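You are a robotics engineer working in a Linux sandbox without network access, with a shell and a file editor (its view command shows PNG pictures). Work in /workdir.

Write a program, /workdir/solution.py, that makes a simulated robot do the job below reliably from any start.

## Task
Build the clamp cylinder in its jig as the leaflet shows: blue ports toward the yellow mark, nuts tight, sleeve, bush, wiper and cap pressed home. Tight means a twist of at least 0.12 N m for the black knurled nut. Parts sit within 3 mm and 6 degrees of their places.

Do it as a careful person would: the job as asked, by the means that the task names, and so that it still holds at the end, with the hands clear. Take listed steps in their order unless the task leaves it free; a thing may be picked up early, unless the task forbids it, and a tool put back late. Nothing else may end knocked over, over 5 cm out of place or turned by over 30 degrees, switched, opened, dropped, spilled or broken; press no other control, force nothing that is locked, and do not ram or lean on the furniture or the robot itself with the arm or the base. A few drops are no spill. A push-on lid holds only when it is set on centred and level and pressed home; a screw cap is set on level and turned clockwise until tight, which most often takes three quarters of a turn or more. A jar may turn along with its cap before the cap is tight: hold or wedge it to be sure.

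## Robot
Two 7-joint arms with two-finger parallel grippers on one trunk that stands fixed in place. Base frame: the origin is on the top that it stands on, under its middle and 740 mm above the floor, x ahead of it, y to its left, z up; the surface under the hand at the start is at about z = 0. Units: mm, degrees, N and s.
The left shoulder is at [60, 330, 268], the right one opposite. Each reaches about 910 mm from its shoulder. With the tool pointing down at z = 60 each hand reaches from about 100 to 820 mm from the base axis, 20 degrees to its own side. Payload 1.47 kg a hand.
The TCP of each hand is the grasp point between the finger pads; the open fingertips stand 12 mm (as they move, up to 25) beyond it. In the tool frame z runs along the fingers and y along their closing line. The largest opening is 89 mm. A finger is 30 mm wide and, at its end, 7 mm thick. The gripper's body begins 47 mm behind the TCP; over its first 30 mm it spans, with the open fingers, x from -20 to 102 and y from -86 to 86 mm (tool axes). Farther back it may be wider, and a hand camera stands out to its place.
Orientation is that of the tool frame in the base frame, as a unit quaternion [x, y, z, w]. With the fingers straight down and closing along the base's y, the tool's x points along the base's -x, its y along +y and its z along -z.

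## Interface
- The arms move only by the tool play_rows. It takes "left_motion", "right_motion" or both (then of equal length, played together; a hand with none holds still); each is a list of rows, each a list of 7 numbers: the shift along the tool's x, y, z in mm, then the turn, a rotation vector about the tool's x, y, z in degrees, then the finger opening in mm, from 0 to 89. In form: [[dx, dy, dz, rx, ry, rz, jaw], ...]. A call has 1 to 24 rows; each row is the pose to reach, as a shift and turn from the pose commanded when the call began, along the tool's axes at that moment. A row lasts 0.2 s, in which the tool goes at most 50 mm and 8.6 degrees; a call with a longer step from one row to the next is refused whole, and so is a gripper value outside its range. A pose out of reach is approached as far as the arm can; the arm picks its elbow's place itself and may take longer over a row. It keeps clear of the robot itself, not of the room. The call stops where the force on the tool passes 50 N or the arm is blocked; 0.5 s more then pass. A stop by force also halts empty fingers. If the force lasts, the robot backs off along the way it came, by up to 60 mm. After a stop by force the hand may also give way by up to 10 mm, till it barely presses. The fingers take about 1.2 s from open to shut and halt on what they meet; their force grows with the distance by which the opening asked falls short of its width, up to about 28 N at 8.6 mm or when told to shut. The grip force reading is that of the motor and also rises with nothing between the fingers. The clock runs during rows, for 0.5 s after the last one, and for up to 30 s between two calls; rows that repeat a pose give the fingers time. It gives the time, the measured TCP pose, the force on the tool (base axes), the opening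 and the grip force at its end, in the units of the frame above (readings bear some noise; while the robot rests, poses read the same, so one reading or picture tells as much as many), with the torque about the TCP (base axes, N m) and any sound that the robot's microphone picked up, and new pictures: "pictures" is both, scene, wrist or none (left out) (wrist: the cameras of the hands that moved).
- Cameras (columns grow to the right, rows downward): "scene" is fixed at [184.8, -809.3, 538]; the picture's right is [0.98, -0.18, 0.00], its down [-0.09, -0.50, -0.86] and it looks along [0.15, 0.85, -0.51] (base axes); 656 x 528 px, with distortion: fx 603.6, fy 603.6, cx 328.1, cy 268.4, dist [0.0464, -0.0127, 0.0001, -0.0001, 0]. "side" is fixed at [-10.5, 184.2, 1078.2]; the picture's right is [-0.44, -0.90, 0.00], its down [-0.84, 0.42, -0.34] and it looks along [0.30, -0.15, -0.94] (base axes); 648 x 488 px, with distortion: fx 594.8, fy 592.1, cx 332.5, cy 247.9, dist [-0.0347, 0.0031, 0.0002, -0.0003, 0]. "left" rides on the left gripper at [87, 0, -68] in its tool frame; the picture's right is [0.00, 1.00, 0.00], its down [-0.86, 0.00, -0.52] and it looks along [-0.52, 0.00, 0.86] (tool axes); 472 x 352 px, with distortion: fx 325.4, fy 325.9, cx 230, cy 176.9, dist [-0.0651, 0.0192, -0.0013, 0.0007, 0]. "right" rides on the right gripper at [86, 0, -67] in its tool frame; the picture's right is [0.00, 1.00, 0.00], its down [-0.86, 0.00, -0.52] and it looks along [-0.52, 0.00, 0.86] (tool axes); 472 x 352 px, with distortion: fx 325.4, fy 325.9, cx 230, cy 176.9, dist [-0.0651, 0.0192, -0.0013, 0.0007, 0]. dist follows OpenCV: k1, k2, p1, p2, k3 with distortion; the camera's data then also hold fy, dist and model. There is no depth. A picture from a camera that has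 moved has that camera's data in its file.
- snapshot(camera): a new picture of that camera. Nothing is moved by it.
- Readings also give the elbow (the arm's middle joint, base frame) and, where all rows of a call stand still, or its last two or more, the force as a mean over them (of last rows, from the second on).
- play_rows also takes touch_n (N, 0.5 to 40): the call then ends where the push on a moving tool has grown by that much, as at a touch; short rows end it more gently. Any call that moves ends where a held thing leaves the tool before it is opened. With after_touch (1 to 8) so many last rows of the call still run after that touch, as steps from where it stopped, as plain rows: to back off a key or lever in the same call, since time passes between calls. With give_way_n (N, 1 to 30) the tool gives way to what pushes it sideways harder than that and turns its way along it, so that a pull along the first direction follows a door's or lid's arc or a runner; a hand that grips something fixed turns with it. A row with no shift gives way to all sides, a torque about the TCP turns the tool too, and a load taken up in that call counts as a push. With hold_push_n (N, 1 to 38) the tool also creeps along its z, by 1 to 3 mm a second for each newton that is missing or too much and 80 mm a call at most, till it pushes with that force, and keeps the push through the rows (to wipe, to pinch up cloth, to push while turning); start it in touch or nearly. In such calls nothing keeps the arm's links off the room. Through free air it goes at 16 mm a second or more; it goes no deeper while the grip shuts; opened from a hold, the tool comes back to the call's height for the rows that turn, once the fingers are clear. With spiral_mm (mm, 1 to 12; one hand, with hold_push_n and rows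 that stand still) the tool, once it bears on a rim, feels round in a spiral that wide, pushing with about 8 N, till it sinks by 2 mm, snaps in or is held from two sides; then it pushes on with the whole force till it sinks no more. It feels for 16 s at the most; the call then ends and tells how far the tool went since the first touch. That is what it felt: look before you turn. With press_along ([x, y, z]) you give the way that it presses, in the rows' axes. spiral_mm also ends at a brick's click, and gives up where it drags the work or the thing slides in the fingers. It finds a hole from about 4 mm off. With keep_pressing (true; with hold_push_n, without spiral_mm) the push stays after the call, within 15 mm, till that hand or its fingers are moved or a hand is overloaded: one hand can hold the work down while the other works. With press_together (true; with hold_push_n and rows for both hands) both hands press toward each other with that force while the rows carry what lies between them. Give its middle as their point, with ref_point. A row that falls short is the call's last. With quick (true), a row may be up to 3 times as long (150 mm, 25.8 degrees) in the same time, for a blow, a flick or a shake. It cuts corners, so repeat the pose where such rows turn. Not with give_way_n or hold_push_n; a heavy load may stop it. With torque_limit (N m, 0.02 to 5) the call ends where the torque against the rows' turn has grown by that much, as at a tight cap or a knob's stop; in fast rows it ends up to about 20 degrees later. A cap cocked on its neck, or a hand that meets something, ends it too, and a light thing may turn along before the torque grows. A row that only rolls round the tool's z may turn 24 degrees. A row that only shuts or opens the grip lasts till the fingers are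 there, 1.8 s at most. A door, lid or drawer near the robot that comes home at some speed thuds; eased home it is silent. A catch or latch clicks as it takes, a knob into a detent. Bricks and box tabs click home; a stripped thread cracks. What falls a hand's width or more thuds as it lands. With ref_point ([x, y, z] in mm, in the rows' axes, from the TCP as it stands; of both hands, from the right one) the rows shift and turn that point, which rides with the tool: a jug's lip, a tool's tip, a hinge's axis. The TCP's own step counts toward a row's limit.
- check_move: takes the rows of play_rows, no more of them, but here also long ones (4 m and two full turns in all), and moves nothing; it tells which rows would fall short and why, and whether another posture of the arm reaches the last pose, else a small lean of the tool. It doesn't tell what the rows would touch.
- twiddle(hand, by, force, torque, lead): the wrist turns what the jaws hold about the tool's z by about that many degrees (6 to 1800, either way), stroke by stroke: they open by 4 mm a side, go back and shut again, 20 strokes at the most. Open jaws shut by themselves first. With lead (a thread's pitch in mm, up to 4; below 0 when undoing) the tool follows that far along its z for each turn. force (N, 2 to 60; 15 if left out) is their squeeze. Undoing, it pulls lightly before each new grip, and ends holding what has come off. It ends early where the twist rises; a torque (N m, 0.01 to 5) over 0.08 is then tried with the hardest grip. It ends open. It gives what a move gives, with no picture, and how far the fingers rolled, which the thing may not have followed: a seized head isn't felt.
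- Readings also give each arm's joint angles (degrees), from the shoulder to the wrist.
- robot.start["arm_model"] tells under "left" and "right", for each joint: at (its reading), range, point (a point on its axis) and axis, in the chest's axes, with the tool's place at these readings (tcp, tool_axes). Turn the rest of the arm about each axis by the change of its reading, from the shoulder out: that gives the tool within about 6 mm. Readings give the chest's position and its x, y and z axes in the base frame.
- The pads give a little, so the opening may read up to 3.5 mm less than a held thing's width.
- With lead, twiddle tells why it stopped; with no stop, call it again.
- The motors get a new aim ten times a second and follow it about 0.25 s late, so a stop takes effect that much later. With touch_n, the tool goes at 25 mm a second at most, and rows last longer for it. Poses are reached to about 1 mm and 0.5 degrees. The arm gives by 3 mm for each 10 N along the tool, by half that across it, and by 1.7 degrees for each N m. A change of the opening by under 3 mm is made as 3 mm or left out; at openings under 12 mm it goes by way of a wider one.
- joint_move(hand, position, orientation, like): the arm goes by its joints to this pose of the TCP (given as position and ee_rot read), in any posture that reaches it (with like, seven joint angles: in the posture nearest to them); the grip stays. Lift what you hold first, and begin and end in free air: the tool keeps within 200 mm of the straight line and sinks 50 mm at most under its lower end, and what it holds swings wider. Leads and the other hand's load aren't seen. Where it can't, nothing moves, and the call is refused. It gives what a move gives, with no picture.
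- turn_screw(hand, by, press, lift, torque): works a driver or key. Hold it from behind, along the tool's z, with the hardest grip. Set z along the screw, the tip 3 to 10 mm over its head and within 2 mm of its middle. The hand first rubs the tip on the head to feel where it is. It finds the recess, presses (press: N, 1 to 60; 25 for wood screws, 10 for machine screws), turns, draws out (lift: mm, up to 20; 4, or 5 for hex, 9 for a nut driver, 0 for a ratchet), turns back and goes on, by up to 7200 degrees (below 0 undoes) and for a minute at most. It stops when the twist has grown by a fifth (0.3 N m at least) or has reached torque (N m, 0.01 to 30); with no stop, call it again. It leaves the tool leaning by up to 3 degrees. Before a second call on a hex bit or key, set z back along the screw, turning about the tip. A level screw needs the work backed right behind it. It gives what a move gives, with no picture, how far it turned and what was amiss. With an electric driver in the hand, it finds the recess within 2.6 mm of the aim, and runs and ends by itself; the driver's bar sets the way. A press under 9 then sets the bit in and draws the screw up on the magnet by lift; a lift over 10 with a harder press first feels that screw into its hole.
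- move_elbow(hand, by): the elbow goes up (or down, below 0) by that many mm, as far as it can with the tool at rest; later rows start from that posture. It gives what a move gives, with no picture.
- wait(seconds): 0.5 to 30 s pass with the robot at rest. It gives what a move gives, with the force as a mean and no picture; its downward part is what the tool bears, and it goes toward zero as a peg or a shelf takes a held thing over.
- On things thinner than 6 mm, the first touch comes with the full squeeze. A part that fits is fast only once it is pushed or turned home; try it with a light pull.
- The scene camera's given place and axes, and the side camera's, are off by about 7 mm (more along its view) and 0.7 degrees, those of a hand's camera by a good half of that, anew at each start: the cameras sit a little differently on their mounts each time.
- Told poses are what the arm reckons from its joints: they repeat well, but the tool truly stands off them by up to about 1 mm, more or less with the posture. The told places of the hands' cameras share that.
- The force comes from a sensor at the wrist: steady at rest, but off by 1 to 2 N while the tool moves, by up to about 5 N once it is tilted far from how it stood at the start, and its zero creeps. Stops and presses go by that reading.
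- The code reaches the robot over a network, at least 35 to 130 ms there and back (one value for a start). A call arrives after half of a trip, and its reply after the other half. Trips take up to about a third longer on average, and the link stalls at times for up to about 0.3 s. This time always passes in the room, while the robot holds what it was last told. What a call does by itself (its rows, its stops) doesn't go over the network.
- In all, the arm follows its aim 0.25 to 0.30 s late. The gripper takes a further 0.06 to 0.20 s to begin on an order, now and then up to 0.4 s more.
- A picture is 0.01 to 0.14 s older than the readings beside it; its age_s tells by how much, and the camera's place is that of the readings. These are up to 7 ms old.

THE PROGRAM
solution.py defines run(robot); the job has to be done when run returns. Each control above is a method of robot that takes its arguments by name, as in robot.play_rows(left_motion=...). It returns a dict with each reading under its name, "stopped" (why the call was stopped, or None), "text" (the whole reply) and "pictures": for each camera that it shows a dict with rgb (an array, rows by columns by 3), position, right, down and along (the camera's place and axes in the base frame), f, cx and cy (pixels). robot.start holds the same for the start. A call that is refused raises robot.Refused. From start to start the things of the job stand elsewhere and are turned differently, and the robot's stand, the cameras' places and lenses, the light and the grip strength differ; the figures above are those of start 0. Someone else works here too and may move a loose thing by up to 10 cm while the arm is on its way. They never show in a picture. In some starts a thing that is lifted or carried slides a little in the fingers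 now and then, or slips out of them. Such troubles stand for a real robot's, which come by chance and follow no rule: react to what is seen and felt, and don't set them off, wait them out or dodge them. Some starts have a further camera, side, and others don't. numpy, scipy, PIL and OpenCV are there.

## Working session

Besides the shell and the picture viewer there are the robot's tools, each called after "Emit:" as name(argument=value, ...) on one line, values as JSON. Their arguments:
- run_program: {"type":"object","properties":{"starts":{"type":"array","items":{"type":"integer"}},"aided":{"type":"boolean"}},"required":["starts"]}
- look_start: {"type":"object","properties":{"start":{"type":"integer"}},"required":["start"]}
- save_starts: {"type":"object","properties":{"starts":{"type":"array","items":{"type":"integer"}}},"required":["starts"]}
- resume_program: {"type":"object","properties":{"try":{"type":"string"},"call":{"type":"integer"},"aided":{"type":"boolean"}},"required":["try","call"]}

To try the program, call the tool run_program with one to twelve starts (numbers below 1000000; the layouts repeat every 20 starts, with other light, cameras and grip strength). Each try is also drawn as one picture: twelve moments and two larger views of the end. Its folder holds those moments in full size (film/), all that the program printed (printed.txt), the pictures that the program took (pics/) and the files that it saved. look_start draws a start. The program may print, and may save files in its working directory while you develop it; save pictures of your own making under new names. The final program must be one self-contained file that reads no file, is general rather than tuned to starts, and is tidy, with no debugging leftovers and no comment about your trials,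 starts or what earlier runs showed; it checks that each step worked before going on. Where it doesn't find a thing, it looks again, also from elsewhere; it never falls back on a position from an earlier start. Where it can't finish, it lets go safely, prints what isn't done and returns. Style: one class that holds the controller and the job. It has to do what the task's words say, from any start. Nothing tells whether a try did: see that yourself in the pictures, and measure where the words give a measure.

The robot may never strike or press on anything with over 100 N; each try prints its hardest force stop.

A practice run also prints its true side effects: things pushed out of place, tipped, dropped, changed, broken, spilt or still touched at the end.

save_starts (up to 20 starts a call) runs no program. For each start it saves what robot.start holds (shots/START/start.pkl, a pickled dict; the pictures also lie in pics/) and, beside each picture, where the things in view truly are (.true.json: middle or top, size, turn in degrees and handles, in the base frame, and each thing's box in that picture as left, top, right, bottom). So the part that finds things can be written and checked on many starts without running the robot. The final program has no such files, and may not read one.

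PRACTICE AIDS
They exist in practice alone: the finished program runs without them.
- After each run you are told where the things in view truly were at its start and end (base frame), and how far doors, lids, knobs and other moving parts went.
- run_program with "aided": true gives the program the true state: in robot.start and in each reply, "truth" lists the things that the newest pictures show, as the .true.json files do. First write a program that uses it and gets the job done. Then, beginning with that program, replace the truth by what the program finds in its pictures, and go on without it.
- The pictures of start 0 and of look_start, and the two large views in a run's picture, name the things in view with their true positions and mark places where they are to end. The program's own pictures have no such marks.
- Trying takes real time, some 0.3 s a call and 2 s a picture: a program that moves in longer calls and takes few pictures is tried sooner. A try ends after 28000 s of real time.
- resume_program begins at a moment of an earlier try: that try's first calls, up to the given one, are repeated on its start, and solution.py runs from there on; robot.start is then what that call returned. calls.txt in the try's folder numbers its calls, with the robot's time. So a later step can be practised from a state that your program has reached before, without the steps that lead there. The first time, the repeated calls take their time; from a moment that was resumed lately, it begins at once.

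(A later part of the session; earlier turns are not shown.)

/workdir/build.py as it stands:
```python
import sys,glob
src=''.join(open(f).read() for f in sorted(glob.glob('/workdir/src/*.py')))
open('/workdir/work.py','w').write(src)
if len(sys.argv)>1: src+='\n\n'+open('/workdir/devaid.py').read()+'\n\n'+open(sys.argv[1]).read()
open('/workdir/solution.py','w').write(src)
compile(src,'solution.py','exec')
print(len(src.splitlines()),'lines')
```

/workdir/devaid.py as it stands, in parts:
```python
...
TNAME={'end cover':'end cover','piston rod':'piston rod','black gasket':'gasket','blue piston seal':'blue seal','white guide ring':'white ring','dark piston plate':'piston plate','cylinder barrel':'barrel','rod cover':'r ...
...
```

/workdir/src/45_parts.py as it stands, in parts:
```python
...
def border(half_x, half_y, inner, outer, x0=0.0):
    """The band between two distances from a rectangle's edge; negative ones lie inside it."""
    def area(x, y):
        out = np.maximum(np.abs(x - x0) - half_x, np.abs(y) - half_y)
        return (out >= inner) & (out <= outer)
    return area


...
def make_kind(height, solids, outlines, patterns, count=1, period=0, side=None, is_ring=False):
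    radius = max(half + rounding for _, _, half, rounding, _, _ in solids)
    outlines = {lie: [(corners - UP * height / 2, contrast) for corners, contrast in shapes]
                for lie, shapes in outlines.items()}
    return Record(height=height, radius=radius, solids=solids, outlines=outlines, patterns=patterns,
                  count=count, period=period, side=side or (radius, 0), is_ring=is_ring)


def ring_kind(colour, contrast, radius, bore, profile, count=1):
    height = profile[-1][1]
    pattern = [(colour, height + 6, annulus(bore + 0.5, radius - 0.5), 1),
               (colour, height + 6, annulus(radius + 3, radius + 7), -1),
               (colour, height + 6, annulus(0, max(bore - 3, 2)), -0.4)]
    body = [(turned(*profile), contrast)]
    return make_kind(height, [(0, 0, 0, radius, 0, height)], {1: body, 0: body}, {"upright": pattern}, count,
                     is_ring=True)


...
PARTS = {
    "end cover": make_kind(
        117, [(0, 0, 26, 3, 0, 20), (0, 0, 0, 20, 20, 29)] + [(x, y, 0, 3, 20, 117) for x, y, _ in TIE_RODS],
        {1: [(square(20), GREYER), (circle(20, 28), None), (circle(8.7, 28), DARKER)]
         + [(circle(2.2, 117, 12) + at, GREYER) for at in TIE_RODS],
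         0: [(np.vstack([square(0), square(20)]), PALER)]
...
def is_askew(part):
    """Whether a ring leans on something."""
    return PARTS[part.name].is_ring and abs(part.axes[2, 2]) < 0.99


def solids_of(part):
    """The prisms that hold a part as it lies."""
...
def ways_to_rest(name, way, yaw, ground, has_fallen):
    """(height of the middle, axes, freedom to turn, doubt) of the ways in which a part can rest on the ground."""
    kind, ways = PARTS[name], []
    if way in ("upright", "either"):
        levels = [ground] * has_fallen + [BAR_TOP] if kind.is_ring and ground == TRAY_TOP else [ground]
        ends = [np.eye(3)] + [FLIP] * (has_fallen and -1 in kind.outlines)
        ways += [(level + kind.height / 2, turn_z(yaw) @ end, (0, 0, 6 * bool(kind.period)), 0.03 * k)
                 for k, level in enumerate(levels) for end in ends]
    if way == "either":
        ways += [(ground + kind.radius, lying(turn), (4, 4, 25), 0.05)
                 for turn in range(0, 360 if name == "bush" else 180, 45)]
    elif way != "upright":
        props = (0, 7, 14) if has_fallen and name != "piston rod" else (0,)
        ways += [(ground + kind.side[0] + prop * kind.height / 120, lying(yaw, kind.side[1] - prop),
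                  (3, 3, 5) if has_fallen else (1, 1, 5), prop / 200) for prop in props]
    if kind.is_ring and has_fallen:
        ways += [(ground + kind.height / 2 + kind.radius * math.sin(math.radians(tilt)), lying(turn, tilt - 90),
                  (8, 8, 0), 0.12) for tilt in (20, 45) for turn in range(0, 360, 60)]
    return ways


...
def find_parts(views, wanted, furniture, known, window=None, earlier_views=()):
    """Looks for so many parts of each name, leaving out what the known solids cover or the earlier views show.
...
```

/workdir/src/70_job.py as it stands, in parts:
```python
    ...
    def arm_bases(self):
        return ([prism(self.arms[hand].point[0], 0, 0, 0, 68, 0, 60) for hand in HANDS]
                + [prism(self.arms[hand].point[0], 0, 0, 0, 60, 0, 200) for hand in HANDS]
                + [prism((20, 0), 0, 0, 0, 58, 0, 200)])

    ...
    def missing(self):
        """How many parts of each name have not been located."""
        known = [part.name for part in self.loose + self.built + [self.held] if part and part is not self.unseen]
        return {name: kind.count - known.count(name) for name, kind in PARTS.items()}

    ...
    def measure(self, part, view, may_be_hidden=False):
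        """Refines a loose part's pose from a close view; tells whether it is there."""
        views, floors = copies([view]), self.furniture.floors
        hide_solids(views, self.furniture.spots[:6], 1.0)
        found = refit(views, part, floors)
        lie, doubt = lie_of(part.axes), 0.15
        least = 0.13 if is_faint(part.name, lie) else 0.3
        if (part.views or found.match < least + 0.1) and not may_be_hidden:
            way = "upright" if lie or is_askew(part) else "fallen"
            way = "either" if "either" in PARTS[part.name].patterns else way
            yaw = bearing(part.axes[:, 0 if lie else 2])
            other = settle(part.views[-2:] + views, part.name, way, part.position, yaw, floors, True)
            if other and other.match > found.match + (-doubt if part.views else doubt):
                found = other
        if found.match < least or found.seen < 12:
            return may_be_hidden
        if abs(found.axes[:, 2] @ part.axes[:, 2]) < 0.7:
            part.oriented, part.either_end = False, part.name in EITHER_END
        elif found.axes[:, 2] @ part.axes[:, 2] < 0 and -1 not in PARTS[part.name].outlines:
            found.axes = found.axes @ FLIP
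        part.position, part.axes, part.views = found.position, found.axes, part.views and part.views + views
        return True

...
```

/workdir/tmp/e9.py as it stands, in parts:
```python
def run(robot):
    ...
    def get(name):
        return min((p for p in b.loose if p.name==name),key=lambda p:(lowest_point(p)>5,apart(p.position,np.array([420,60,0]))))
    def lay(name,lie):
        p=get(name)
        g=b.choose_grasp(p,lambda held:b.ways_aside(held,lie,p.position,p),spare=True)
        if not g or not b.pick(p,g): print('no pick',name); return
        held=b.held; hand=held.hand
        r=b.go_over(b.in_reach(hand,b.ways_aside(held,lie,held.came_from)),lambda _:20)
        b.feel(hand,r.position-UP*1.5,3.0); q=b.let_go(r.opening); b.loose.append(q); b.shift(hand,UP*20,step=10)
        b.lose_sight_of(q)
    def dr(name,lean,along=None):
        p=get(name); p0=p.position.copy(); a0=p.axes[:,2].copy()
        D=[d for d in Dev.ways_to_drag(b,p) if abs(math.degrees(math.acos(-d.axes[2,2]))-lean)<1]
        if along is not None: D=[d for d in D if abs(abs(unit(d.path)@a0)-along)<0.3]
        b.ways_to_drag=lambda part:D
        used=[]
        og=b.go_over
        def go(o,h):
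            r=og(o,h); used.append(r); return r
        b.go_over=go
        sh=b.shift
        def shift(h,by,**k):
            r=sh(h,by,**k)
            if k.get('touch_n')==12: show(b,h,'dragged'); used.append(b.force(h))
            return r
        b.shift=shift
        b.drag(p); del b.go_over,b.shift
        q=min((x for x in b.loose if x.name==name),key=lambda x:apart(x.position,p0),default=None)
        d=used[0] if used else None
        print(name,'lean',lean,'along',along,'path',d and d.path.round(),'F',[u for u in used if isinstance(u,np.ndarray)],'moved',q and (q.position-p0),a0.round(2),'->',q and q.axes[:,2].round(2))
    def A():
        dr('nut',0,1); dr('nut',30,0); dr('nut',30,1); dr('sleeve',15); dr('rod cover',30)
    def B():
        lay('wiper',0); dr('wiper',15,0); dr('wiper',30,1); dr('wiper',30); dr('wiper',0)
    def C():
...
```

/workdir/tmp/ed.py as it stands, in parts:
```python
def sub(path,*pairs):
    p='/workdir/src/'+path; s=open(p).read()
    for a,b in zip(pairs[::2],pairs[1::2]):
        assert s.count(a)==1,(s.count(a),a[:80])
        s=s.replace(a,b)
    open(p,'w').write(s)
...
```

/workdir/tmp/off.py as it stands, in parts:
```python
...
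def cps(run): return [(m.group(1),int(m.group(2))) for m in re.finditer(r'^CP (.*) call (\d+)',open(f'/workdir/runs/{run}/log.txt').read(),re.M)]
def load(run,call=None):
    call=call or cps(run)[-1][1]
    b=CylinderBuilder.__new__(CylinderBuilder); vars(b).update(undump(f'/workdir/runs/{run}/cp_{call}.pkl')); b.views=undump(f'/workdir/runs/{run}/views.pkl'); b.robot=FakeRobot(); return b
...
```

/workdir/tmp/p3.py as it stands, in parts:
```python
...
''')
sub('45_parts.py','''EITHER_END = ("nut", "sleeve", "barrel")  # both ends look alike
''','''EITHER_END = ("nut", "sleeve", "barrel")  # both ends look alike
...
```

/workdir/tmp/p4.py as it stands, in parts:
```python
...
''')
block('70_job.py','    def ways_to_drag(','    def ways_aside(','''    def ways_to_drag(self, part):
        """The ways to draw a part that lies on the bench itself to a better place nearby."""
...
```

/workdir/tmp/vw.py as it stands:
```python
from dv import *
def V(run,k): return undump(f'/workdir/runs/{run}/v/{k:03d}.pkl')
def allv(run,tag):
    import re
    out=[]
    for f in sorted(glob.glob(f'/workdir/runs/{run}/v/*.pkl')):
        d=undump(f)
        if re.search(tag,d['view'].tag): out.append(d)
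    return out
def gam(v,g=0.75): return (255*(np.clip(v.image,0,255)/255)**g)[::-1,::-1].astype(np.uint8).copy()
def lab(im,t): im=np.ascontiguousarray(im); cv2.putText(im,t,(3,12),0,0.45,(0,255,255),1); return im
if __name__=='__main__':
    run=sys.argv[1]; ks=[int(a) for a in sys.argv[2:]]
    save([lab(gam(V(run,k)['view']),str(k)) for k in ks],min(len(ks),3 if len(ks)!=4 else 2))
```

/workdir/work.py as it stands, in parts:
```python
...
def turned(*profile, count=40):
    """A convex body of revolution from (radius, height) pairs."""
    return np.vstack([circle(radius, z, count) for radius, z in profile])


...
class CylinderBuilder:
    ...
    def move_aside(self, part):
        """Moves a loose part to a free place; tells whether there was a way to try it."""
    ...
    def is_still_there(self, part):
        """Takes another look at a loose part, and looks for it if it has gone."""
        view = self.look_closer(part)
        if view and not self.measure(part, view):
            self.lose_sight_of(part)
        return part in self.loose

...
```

View /workdir/tmp/a.png

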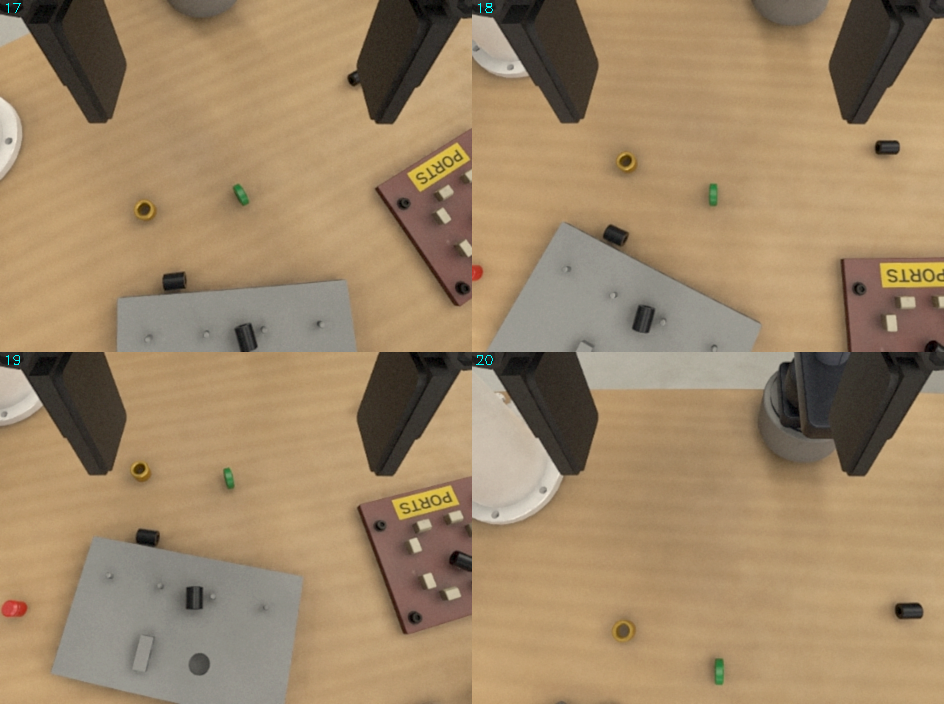

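```bash
cd /workdir/tmp && python3 - <<'E'
from ed import *
sub('45_parts.py','''    body = [(turned(*profile), contrast)]
    return make_kind(height, [(0, 0, 0, radius, 0, height)], {1: body, 0: body}, {"upright": pattern}, count,
                     is_ring=True)
''','''    on_edge = [(colour, radius, border(height / 2, radius, -99, -0.5), 1),
               (colour, radius, border(height / 2, radius, 8, 14), -1)]
    body = [(turned(*profile), contrast)]
    return make_kind(height, [(0, 0, 0, radius, 0, height)], {1: body, 0: body},
                     {"upright": pattern, "fallen": on_edge}, count, is_ring=True)
''',
'''    if way in ("upright", "either"):
''','''    if way in ("upright", "either") or kind.is_ring:
''',
'''        props = (0, 7, 14) if has_fallen and name != "piston rod" else (0,)
''','''        props = (0, 7, 14) if has_fallen and name != "piston rod" and not kind.is_ring else (0,)
''')
sub('70_job.py','''            way = "upright" if lie or is_askew(part) else "fallen"
            way = "either" if "either" in PARTS[part.name].patterns else way
''','''            way = "either" if "either" in PARTS[part.name].patterns else "upright" if lie else "fallen"
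''')
E
cd .. && python3 build.py && cat tmp/ed.py tmp/dv.py && cat > tmp/t60.py <<'E'
from off import *
import time
run,stockrun=sys.argv[1],sys.argv[2]; ks=[int(k) for k in sys.argv[4:]]; name=sys.argv[3]
b=load(stockrun,cps(stockrun)[0][1])
for n in range(1,len(ks)+1):
    ds=[V(run,k) for k in ks[:n]][-4:]; vs=[d['view'] for d in ds]; d=ds[-1]
    b.loose,b.built,b.held,b.unseen=d['loose'],d['built'],d['held'],None
    wanted=b.missing()
    known=[p for p in b.loose if not PARTS[p.name].is_ring]
    known=b.arm_bases()+[s for p in known+b.built for s in solids_of(p)]
    T=[x for v in vs for x in (v.truth or []) if TNAME.get(x['name'])==name]; c=np.array(T[0]['centre'])
    t=time.time(); f=find_parts(vs,wanted,b.furniture,known,(c[:2]-260,c[:2]+260)); t=time.time()-t
    print(n,[n for n in wanted if wanted[n]],c,T[0]['tilt'],[(p.name,p.position.round(1),p.axes[:,2].round(2).tolist(),round(p.match,2),round(p.quality,2)) for p in f],round(t,1))
E
ls runs | grep -E "start(25|5|45|65)$"
```

```text
2269 lines
def sub(path,*pairs):
    p='/workdir/src/'+path; s=open(p).read()
    for a,b in zip(pairs[::2],pairs[1::2]):
        assert s.count(a)==1,(s.count(a),a[:80])
        s=s.replace(a,b)
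    open(p,'w').write(s)
def block(path,start,end,new):
    """replace from start marker up to (not incl.) end marker"""
    p='/workdir/src/'+path; s=open(p).read()
    assert s.count(start)==1,(s.count(start),start)
    i=s.index(start); j=len(s) if end is None else s.index(end,i+len(start))
    open(p,'w').write(s[:i]+new+s[j:])
import sys,glob; sys.path.insert(0,'/workdir')
import work
from work import *
exec(open('/workdir/devaid.py').read())
np.set_printoptions(precision=2,suppress=True,linewidth=200)
def rect(v,o,ex,ey,half,sc=4,grid=10,gain=1.0):
    hx,hy=(half,half) if np.isscalar(half) else half
    A,B=np.meshgrid(np.arange(-hx,hx,1/sc),np.arange(hy,-hy,-1/sc))
    P=np.array(o,float)+A[...,None]*np.array(ex,float)+B[...,None]*np.array(ey,float)
    uv=project(v,P).astype(np.float32)
    im=np.clip(cv2.remap(v.image,uv[...,0],uv[...,1],cv2.INTER_CUBIC)*gain,0,255).astype(np.uint8)
    if grid:
        ov=im.copy()
        gx=range(-int(hx//grid)*grid,int(hx)+1,grid); gy=range(-int(hy//grid)*grid,int(hy)+1,grid)
        for g in gx: x=int(round((g+hx)*sc)); cv2.line(ov,(x,0),(x,im.shape[0]),(0,255,255),1)
        for g in gy: y=int(round((hy-g)*sc)); cv2.line(ov,(0,y),(im.shape[1],y),(0,255,255),1)
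        im=cv2.addWeighted(im,0.75,ov,0.25,0)
        for g in gx: cv2.putText(im,str(g),(int((g+hx)*sc)-8,10),0,0.35,(255,255,0),1)
        for g in gy: cv2.putText(im,str(g),(0,int((hy-g)*sc)+4),0,0.35,(255,255,0),1)
    return im
def save(ims,cols,out='/workdir/tmp/a.png'):
    ims=[np.clip(i,0,255).astype(np.uint8) for i in ims]
    H=max(i.shape[0] for i in ims);W=max(i.shape[1] for i in ims)
    ims=[cv2.copyMakeBorder(i,0,H-i.shape[0],0,W-i.shape[1],0) for i in ims]
    while len(ims)%cols: ims.append(np.zeros_like(ims[0]))
    cv2.imwrite(out,np.vstack([np.hstack(ims[i:i+cols]) for i in range(0,len(ims),cols)])[...,::-1])
def last(name,k=-1): return undump(sorted(glob.glob(f'/workdir/runs/*/{name}.pkl'))[k])
def draw(v,bodies,sc=3,crop=None,col=(0,255,0),gamma=0.8):
    im=(255*(np.clip(v.image,0,255)/255)**gamma).astype(np.uint8); im=cv2.resize(im,None,fx=sc,fy=sc,interpolation=cv2.INTER_CUBIC)
    allp=[]
    for c,_ in bodies:
        f,s,sh,n=outline(v,c,2.5); p=project(v,c[f]+sh[:,None]*(c[s]-c[f])); allp.append(p)
        for q in (p+0.5)*sc-0.5: cv2.circle(im,(int(round(q[0])),int(round(q[1]))),0 if sc<3 else 1,col,-1)
    if crop is not None:
        p=np.vstack(allp); lo=np.maximum(p.min(0)-crop,0)*sc; hi=np.maximum(p.max(0)+crop,1)*sc
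        im=im[int(lo[1]):int(hi[1]),int(lo[0]):int(hi[0])]
    return im[::-1,::-1] if v.camera in HANDS else im
def sv(s): return undump(f'/workdir/data/s{s}.pkl')
038_start25
049_start5
051_start5
052_start5
059_start65
060_start25
```

```bash
cd /workdir/tmp && python3 t60.py 060_start25 059_start65 wiper 17 18 19 20; grep -n "look_for(wiper" -A12 ../runs/059_start63/log.txt | cut -c1-170 | tail -40
```

```text
1 ['wiper'] [264. -95.  12.] 90 [('wiper', array([264.1, -94.8,  11.5]), [-0.05, -1.0, -0.05], np.float64(0.82), np.float64(1.29))] 0.8
2 ['wiper'] [264. -95.  12.] 90 [('wiper', array([263.4, -95. ,   9.7]), [0.01, -1.0, -0.01], np.float64(0.78), np.float64(1.24))] 1.0
3 ['wiper'] [264. -95.  12.] 90 [('wiper', array([263.8, -94.6,  11.1]), [-0.05, -1.0, -0.03], np.float64(0.75), np.float64(1.21))] 1.3
4 ['wiper'] [264. -95.  12.] 90 [('wiper', array([264. , -94.9,  10.9]), [0.0, -1.0, -0.01], np.float64(0.86), np.float64(1.31))] 1.4
710:    look_for(wiper@[250.1 149.5 127. ] z[0.0, 0.0, 1.0]) t1827
711-      search([250.1 149.5 127. ], fn, [view0,view1,view2,view3]) t1827
712-          look 90 right bush[-0.1, 0.5, 111.0]t0 nut[-22.1, -21.5, 122.0]t0 nut[21.9, 22.5, 122.0]t0 nut[21.9, -21.5, 122.0]t0
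713-        add_parts([view90], [[  -9.9 -110.5],[510.1 409.5]], [view0,view1,view2,view3], 0.90) t1830
714-          look 91 right bush[-0.1, 0.5, 111.0]t0 nut[-22.1, -21.5, 122.0]t0 nut[21.9, 22.5, 122.0]t0 nut[21.9, -21.5, 122.0]t0
715-        add_parts([view90,view91], [[  -9.9 -110.5],[510.1 409.5]], [view0,view1,view2,view3], 0.90) t1832
716-          look 92 right bush[-0.1, 0.5, 111.0]t0 nut[-22.1, -21.5, 122.0]t0 nut[21.9, 22.5, 122.0]t0 nut[21.9, -21.5, 122.0]t0
717-        add_parts([view90,view91,view92], [[ -69.9 -110.5],[450.1 409.5]], [view0,view1,view2,view3], 0.90) t1834
718-          look 93 right bush[-0.1, 0.5, 111.0]t0 nut[-22.1, -21.5, 122.0]t0 nut[21.9, 22.5, 122.0]t0 nut[21.9, -21.5, 122.0]t0
719-        add_parts([view90,view91,view92,view93], [[ 120.1 -110.4],[640.1 409.6]], [view0,view1,view2,view3], 0.90) t1837
720-          look 94 left bush[-0.1, 0.5, 111.0]t0 nut[-22.1, -21.5, 122.0]t0 nut[21.9, 22.5, 122.0]t0 nut[21.9, -21.5, 122.0]t0
721-        add_parts([view91,view92,view93,view94], [[-70.   89.5],[450.  609.5]], [view0,view1,view2,view3], 0.90) t1844
722-          look 95 left bush[-0.1, 0.5, 111.0]t0 nut[-22.1, -21.5, 122.0]t0 nut[21.9, 22.5, 122.0]t0 nut[21.9, -21.5, 122.0]t0
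```

```bash
cd /workdir/tmp && sed -n 723,770p ../runs/059_start63/log.txt | cut -c1-190 | grep -v "add_parts" | head -40; python3 t60.py 059_start63 059_start63 wiper 97 98 99 100;  python3 vw.py 059_start63 98 99 100
```

```text
          look 96 left bush[-0.1, 0.5, 111.0]t0 nut[-22.1, -21.5, 122.0]t0 nut[21.9, 22.5, 122.0]t0 nut[21.9, -21.5, 122.0]t0
          look 97 left bush[-0.1, 0.5, 111.0]t0 nut[-22.1, -21.5, 122.0]t0 nut[21.9, 22.5, 122.0]t0 nut[21.9, -21.5, 122.0]t0
          look 98 left bush[-0.1, 0.5, 111.0]t0 nut[-22.1, -21.5, 122.0]t0 nut[21.9, 22.5, 122.0]t0 nut[21.9, -21.5, 122.0]t0
          look 99 left bush[-0.1, 0.5, 111.0]t0 nut[-22.1, -21.5, 122.0]t0 nut[21.9, 22.5, 122.0]t0 nut[21.9, -21.5, 122.0]t0
          look_closer(wiper@[437.  229.7  14.8] z[0.36, -0.69, 0.63]) t1863
              look 100 left bush[-0.1, 0.5, 111.0]t0 nut[-22.1, -21.5, 122.0]t0 nut[21.9, 22.5, 122.0]t0 nut[21.9, -21.5, 122.0]t0
          look_closer -> view100 cpu0.1
          measure True wiper@[436.9 228.6  12.9] z[0.4, -0.91, -0.08] m0.23 n35 err [-0.1 -0.4  0.9]
  sits -> False cpu5.3
  fetch(wiper) t1866
    orient(wiper@[436.9 228.6  12.9] z[0.4, -0.91, -0.08]) t1866
    orient -> True cpu0.0
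    choose_grasp(wiper@[436.9 228.6  12.9] z[0.4, -0.91, -0.08], fn) t1866
    move_aside(wiper@[436.9 228.6  12.9] z[0.4, -0.91, -0.08]) t1866
      choose_grasp(wiper@[436.9 228.6  12.9] z[0.4, -0.91, -0.08], fn) t1866
    move_aside -> False cpu0.3
    free_up(wiper@[436.9 228.6  12.9] z[0.4, -0.91, -0.08]) t1866
    free_up -> False cpu0.0
    is_still_there(wiper@[436.9 228.6  12.9] z[0.4, -0.91, -0.08]) t1866
      look_closer(wiper@[436.9 228.6  12.9] z[0.4, -0.91, -0.08]) t1866
          look 101 left bush[-0.1, 0.5, 111.0]t0 nut[-22.1, -21.5, 122.0]t0 nut[21.9, 22.5, 122.0]t0 nut[21.9, -21.5, 122.0]t0
      look_closer -> view101 cpu0.1
      measure True wiper@[437.  226.8  13.9] z[0.41, -0.88, 0.23] m0.57 n32 err [-0.  -2.2  1.9]
    is_still_there -> True cpu0.4
    drag(wiper@[437.  226.8  13.9] z[0.41, -0.88, 0.23]) t1873
  fetch -> False cpu3.6
  fetch(wiper) t1873
    orient(wiper@[437.  226.8  13.9] z[0.41, -0.88, 0.23]) t1873
    orient -> True cpu0.0
    choose_grasp(wiper@[437.  226.8  13.9] z[0.41, -0.88, 0.23], fn) t1873
    move_aside(wiper@[437.  226.8  13.9] z[0.41, -0.88, 0.23]) t1873
      choose_grasp(wiper@[437.  226.8  13.9] z[0.41, -0.88, 0.23], fn) t1873
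    move_aside -> False cpu0.3
    free_up(wiper@[437.  226.8  13.9] z[0.41, -0.88, 0.23]) t1873
    free_up -> False cpu0.0
    is_still_there(wiper@[437.  226.8  13.9] z[0.41, -0.88, 0.23]) t1873
      look_closer(wiper@[437.  226.8  13.9] z[0.41, -0.88, 0.23]) t1873
          look 102 left bush[-0.1, 0.5, 111.0]t0 nut[-22.1, -21.5, 122.0]t0 nut[21.9, 22.5, 122.0]t0 nut[21.9, -21.5, 122.0]t0
      look_closer -> view102 cpu0.1
      measure True wiper@[436.7 228.1  13. ] z[0.35, -0.94, 0.07] m0.39 n31 err [-0.3 -0.9  1. ]
1 [] [437. 229.  12.] 90 [] 0.0
2 [] [437. 229.  12.] 90 [] 0.0
3 [] [437. 229.  12.] 90 [] 0.1
4 ['wiper'] [437. 229.  12.] 90 [('wiper', array([436.8, 228.5,  12.5]), [-0.31, 0.95, -0.01], np.float64(0.77), np.float64(1.23))] 1.1
```

View /workdir/tmp/a.png

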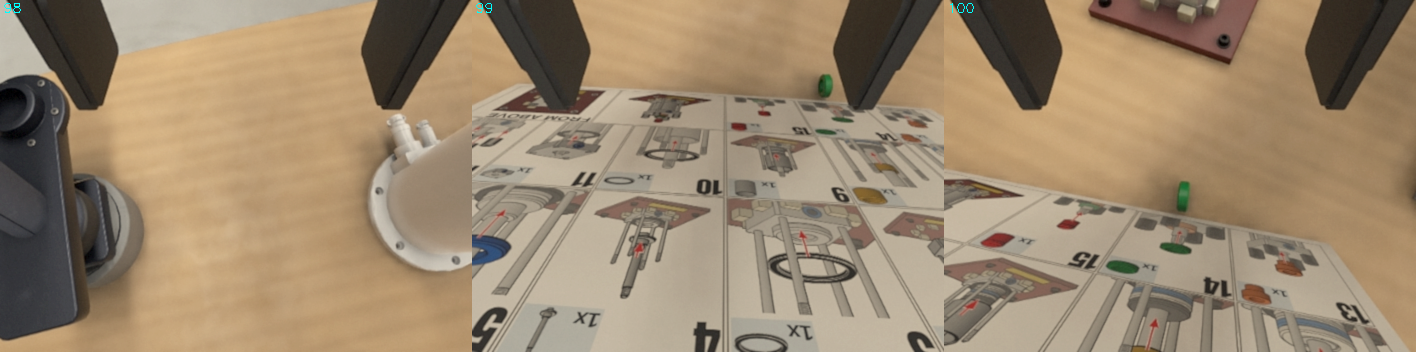

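```bash
cd /workdir && python3 - <<'E'
s=open('tmp/e9.py').read()
s=s.replace("math.acos(-d.axes[2,2])","math.acos(min(1,-d.axes[2,2]))")
s=s.replace("    def dr(name,lean,along=None):\n","    def dr(*a):\n        try: dr_(*a)\n        except Exception as e: print(a,'ERR',repr(e)[:80])\n    def dr_(name,lean,along=None):\n")
s=s.replace("lay('wiper',0); dr('wiper',15,0); dr('wiper',30,1); dr('wiper',30); dr('wiper',0)","lay('wiper',0); mv('wiper'); lay('wiper',0); dr('wiper',30,0); dr('wiper',30,1); dr('wiper',30); lay('white ring',0); mv('white ring')")
s=s.replace("    def A():","    def mv(name):\n        p=get(name); a=p.axes[:,2].round(2); r=b.move_aside(p); q=get(name); b.is_still_there(q); print('mv',name,r,a,'->',get(name).position,get(name).axes[:,2].round(2))\n    def A():")
open('tmp/e9.py','w').write(s)
E
python3 build.py tmp/e9.py
```

```text
2462 lines
```

Emit:
run_program(starts=[24,25,27,28], aided=true)

```text
start 24: the program ran to its end; ended at 222 s after 119 calls; force stops 0; side effects: none; picture: runs/061_start24/film.png
truly, at the start (base frame, mm): end cover middle [551.0, -102.0, 59.0], turned 100.0 degrees; piston rod middle [352.0, 404.0, 64.0], turned -87.0 degrees; black gasket middle [297.0, 263.0, 28.0], turned -111.0 degrees; black gasket middle [268.0, 185.0, 28.0], turned -111.0 degrees; blue piston seal middle [213.0, 295.0, 29.0], turned -111.0 degrees; white guide ring middle [184.0, 216.0, 29.0], turned -111.0 degrees; dark piston plate middle [382.0, 232.0, 29.0], turned -111.0 degrees; cylinder barrel middle [532.0, 13.0, 28.0], turned 85.0 degrees; rod cover middle [438.0, -333.0, 14.0], turned 111.0 degrees; brass cushion sleeve middle [298.0, -72.0, 7.0], turned -70.0 degrees; bronze rod bush middle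 [460.0, -217.0, 12.0], turned -97.0 degrees; green wiper ring middle [271.0, -268.0, 30.0], turned -74.0 degrees; red thread cap middle [304.0, -217.0, 9.0], turned 25.0 degrees; black knurled nut middle [132.0, -174.0, 10.0], turned -166.0 degrees; black knurled nut middle [473.0, 38.0, 7.0], turned 14.0 degrees; black knurled nut middle [261.0, -173.0, 26.0], turned 6.0 degrees
truly, at the end (base frame, mm): end cover middle [551.0, -102.0, 59.0], turned 100.0 degrees; piston rod middle [352.0, 404.0, 64.0], turned -87.0 degrees; black gasket middle [297.0, 263.0, 28.0], turned -111.0 degrees; black gasket middle [268.0, 185.0, 28.0], turned -111.0 degrees; blue piston seal middle [213.0, 295.0, 29.0], turned -111.0 degrees; white guide ring middle [184.0, 216.0, 29.0], turned -111.0 degrees; dark piston plate middle [382.0, 232.0, 29.0], turned -111.0 degrees; cylinder barrel middle [532.0, 13.0, 28.0], turned 85.0 degrees; rod cover middle [490.0, -327.0, 14.0], turned 96.0 degrees; brass cushion sleeve middle [235.0, -53.0, 7.0], turned -69.0 degrees; bronze rod bush middle [460.0, -217.0, 12.0], turned -97.0 degrees; green wiper ring middle [271.0, -268.0, 30.0], turned -74.0 degrees; red thread cap middle [304.0, -217.0, 9.0], turned 25.0 degrees; black knurled nut middle [132.0, -174.0, 10.0], turned -166.0 degrees; black knurled nut middle [482.0, 110.0, 7.0], turned 18.0 degrees; black knurled nut middle [261.0, -173.0, 26.0], turned 6.0 degrees
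nut lean 0 along 1 path [ -3. 108.   0.] F [array([ 0.2, -0.2,  0.3])] moved [-0.5 35.5  1.3] [-0.3  1.   0. ] -> [-0.2  1.   0. ]
nut lean 30 along 0 path [77. 42.  0.] F [array([0.5, 0.1, 0. ])] moved [ 8.8  7.3 -1.4] [-0.2  1.   0. ] -> [-0.2  1.   0. ]
nut lean 30 along 1 path [-1. 70.  0.] F [array([-0.1, -0.7,  0.5])] moved [ 0.5 28.6  0.5] [-0.2  1.   0. ] -> [-0.3  0.9 -0. ]
sleeve lean 15 along None path [-67.  19.   0.] F [array([ 2.5, -1. ,  5.6])] moved [-61.7  20.7  -0.8] [-0.  0.  1.] -> [0. 0. 1.]
rod cover lean 30 along None path [57.  4.  0.] F [array([-1.3,  0. ,  1.9])] moved [52.1  6.4 -0.9] [-0.  0.  1.] -> [0. 0. 1.]
DONE t 222.2

start 25: the program ran to its end; ended at 390 s after 204 calls; force stops 0; side effects: none; picture: runs/061_start25/film.png
truly, at the start (base frame, mm): end cover middle [526.0, 271.0, 59.0], turned -13.0 degrees; piston rod middle [359.0, 232.0, 64.0], turned -166.0 degrees; black gasket middle [302.0, 472.0, 28.0], turned -105.0 degrees; black gasket middle [279.0, 391.0, 28.0], turned -105.0 degrees; blue piston seal middle [215.0, 496.0, 29.0], turned -105.0 degrees; white guide ring middle [192.0, 415.0, 29.0], turned -105.0 degrees; dark piston plate middle [388.0, 448.0, 29.0], turned -105.0 degrees; cylinder barrel middle [546.0, 29.0, 28.0], turned 17.0 degrees; rod cover middle [545.0, 120.0, 14.0], turned 3.0 degrees; brass cushion sleeve middle [229.0, -185.0, 7.0], turned -179.0 degrees; bronze rod bush middle [434.0, 225.0, 12.0], turned 30.0 degrees; green wiper ring middle [412.0, -209.0, 30.0], turned -116.0 degrees; red thread cap middle [342.0, -331.0, 9.0], turned -52.0 degrees; black knurled nut middle [211.0, 90.0, 8.0], turned 91.0 degrees; black knurled nut middle [304.0, -190.0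, 8.0], turned 128.0 degrees; black knurled nut middle [409.0, 107.0, 18.0], turned -37.0 degrees
truly, at the end (base frame, mm): end cover middle [526.0, 271.0, 59.0], turned -13.0 degrees; piston rod middle [359.0, 232.0, 64.0], turned -166.0 degrees; black gasket middle [302.0, 472.0, 28.0], turned -105.0 degrees; black gasket middle [279.0, 391.0, 28.0], turned -105.0 degrees; blue piston seal middle [215.0, 496.0, 29.0], turned -105.0 degrees; white guide ring middle [195.0, -15.0, 3.0], turned -105.0 degrees; dark piston plate middle [388.0, 448.0, 29.0], turned -105.0 degrees; cylinder barrel middle [546.0, 29.0, 28.0], turned 17.0 degrees; rod cover middle [545.0, 120.0, 14.0], turned 3.0 degrees; brass cushion sleeve middle [229.0, -185.0, 7.0], turned -179.0 degrees; bronze rod bush middle [434.0, 225.0, 12.0], turned 30.0 degrees; green wiper ring middle [373.0, 14.0, 4.0], turned -47.0 degrees; red thread cap middle [342.0, -331.0, 9.0], turned -52.0 degrees; black knurled nut middle [211.0, 90.0, 8.0], turned 91.0 degrees; black knurled nut middle [304.0, -190.0, 8.0], turned 128.0 degrees; black knurled nut middle [409.0, 107.0, 18.0], turned -37.0 degrees
mv wiper False [ 0. -1. -0.] -> [266.6 -94.9  11.4] [ 0. -1. -0.]
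wiper lean 30 along 0 path [25. 25.  0.] F [array([-0.6, -2.1,  0.4])] moved [5.3 2.6 0.9] [-0.5  0.9 -0. ] -> [-0.5  0.9  0. ]
wiper lean 30 along 1 path [-15.  27.   0.] F [array([ 0.3, -0.5,  0.3])] moved [-6.3 10.1 -6.9] [-0.5  0.9  0. ] -> [ 0. -0.  1.]
wiper lean 30 along None path [-14.  27.   0.] F [array([ 0.2, -1.6,  3.2])] moved [109.1  95.7   2.1] [ 0. -0.  1.] -> [-0.1  0.1  1. ]
mv white ring True [1. 0. 0.] -> [194.8 -15.8   2.8] [0. 0. 1.]
DONE t 390.2

start 27: the program ran to its end; ended at 223 s after 135 calls; force stops 0; side effects: none; picture: runs/061_start27/film.png
truly, at the start (base frame, mm): end cover middle [433.0, 387.0, 59.0], turned 167.0 degrees; piston rod middle [492.0, 255.0, 64.0], turned 81.0 degrees; black gasket middle [381.0, 577.0, 28.0], turned -85.0 degrees; black gasket middle [388.0, 493.0, 28.0], turned -85.0 degrees; blue piston seal middle [291.0, 570.0, 29.0], turned -85.0 degrees; white guide ring middle [298.0, 486.0, 29.0], turned -85.0 degrees; dark piston plate middle [471.0, 584.0, 29.0], turned -85.0 degrees; cylinder barrel middle [537.0, 158.0, 28.0], turned -106.0 degrees; rod cover middle [462.0, 1.0, 14.0], turned 128.0 degrees; brass cushion sleeve middle [345.0, 323.0, 7.0], turned 46.0 degrees; bronze rod bush middle [196.0, 265.0, 12.0], turned 120.0 degrees; green wiper ring middle [295.0, -105.0, 30.0], turned -92.0 degrees; red thread cap middle [555.0, 26.0, 9.0], turned 9.0 degrees; black knurled nut middle [449.0, 142.0, 18.0], turned -36.0 degrees; black knurled nut middle [208.0, 75.0, 8.0], turned -38.0 degrees; black knurled nut middle [256.0, 109.0, 8.0], turned 134.0 degrees
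truly, at the end (base frame, mm): end cover middle [433.0, 387.0, 59.0], turned 167.0 degrees; piston rod middle [492.0, 255.0, 64.0], turned 81.0 degrees; black gasket middle [381.0, 577.0, 28.0], turned -85.0 degrees; black gasket middle [434.0, -157.0, 2.0], turned -141.0 degrees; blue piston seal middle [549.0, 344.0, 3.0], turned -131.0 degrees; white guide ring middle [298.0, 486.0, 29.0], turned -85.0 degrees; dark piston plate middle [471.0, 584.0, 29.0], turned -85.0 degrees; cylinder barrel middle [537.0, 158.0, 28.0], turned -106.0 degrees; rod cover middle [462.0, 1.0, 14.0], turned 128.0 degrees; brass cushion sleeve middle [345.0, 323.0, 7.0], turned 46.0 degrees; bronze rod bush middle [196.0, 265.0, 12.0], turned 120.0 degrees; green wiper ring middle [295.0, -105.0, 30.0], turned -92.0 degrees; red thread cap middle [555.0, 26.0, 9.0], turned 9.0 degrees; black knurled nut middle [449.0, 142.0, 18.0], turned -36.0 degrees; black knurled nut middle [208.0, 75.0, 8.0], turned -38.0 degrees; black knurled nut middle [256.0, 109.0, 8.0], turned 134.0 degrees
gasket lean 30 along None path [ -5. -31.   0.] F [array([-0.1, -0.2,  0.5])] moved [ -2.4 -17.1  -0.1] [0. 0. 1.] -> [-0. -0.  1.]
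blue seal lean 30 along None path [ 16. -31.   0.] F [array([-0.1, -0.3,  0.1])] moved [  8.  -14.3  -0.5] [-0. -0.  1.] -> [-0. -0.  1.]
blue seal lean 0 along None path [-7. 33.  0.] F [array([-0.5, -2. ,  3.5])] moved [0.9 8.  0.8] [-0. -0.  1.] -> [0. 0. 1.]
DONE t 223.0

start 28: the program ran to its end; ended at 327 s after 173 calls; force stops 0; side effects: none; picture: runs/061_start28/film.png
truly, at the start (base frame, mm): end cover middle [471.0, 239.0, 59.0], turned 144.0 degrees; piston rod middle [220.0, 259.0, 64.0], turned 169.0 degrees; black gasket middle [249.0, 527.0, 28.0], turned -88.0 degrees; black gasket middle [252.0, 443.0, 28.0], turned -88.0 degrees; blue piston seal middle [159.0, 524.0, 29.0], turned -88.0 degrees; white guide ring middle [162.0, 440.0, 29.0], turned -88.0 degrees; dark piston plate middle [339.0, 530.0, 29.0], turned -88.0 degrees; cylinder barrel middle [202.0, 152.0, 28.0], turned -57.0 degrees; rod cover middle [478.0, -105.0, 14.0], turned 85.0 degrees; brass cushion sleeve middle [528.0, -174.0, 7.0], turned 50.0 degrees; bronze rod bush middle [435.0, 28.0, 12.0], turned 33.0 degrees; green wiper ring middle [280.0, -143.0, 30.0], turned -100.0 degrees; red thread cap middle [383.0, -72.0, 9.0], turned -172.0 degrees; black knurled nut middle [357.0, 152.0, 17.0], turned -165.0 degrees; black knurled nut middle [286.0, -29.0, 26.0], turned -80.0 degrees; black knurled nut middle [345.0, 45.0, 8.0], turned -33.0 degrees
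truly, at the end (base frame, mm): end cover middle [471.0, 239.0, 59.0], turned 144.0 degrees; piston rod middle [220.0, 259.0, 64.0], turned 169.0 degrees; black gasket middle [249.0, 527.0, 28.0], turned -88.0 degrees; black gasket middle [252.0, 443.0, 28.0], turned -88.0 degrees; blue piston seal middle [159.0, 524.0, 29.0], turned -88.0 degrees; white guide ring middle [162.0, 440.0, 29.0], turned -88.0 degrees; dark piston plate middle [455.0, 365.0, 3.0], turned -105.0 degrees; cylinder barrel middle [141.0, 90.0, 24.0], turned 89.0 degrees; rod cover middle [478.0, -105.0, 14.0], turned 85.0 degrees; brass cushion sleeve middle [528.0, -174.0, 7.0], turned 50.0 degrees; bronze rod bush middle [431.0, 192.0, 12.0], turned 55.0 degrees; green wiper ring middle [280.0, -143.0, 30.0], turned -100.0 degrees; red thread cap middle [384.0, -103.0, 8.0], turned -179.0 degrees; black knurled nut middle [357.0, 152.0, 17.0], turned -165.0 degrees; black knurled nut middle [286.0, -29.0, 26.0], turned -80.0 degrees; black knurled nut middle [345.0, 45.0, 8.0], turned -33.0 degrees
piston plate lean 40 along None path [65. 44.  0.] F [array([-1.3, -0.6,  3.3])] moved [65.  44.1 -0.3] [-0.  0.  1.] -> [-0. -0.  1.]
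cap lean 15 along None path [  12. -122.    0.] F [array([-0.2, -0.4, -0.1])] moved [ -0.6 -31.   -2.7] [-0.  0.  1.] -> [-0.   1.  -0.1]
bush lean 30 along None path [ 40. -22.   0.] F [array([-2.1,  0.1,  3.2])] moved [ -6.1 165.    2.2] [-0.  0.  1.] -> [0.2 1.  0.2]
barrel lean 15 along 1 path [-30.   5.   0.] F [array([ 1.2, -0.5,  4.1])] moved [-26.3   5.5  -0.2] [ 1. -0. -0.] -> [ 1. -0. -0.]
barrel lean 15 along 0 path [  6. -36.   0.] F [array([-0.3,  0.3, -0.3])] moved [  2.1 -10.3   0.1] [ 1. -0. -0.] -> [ 1. -0.  0.]
DONE t 327.2
```

```bash
cd /workdir; python3 build.py && python3 tmp/lint.py; cat tmp/full.py tmp/ev.sh; python3 build.py tmp/full.py; rm -rf data/src_062; cp -r src data/src_062; df -h /workdir | tail -1
```

```text
2269 lines
undefined set()
self.? set()
unused set() set()
long []
def run(robot):
    b=Dev(Counter(robot))
    guarded(b,b.run)
    s=robot.snapshot(camera='scene')
#!/bin/bash
# unusual events of runs
for d in "$@"; do echo "== $d"; awk '/^CP /{step=$2" "$3} /LOST|FAILED|pick -> False|put_aside\(|nudge\(|search\(|free_up\(|measure False|insert -> None|sits -> False|-> None$|Traceback|lose_sight/{ sub(/^ +/,""); print "["step"] "substr($0,1,130)}' /workdir/runs/$d/log.txt | grep -v "^\[ \] search"; done
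2416 lines
/dev/vda        252G  5.7G   76G   7% /
```

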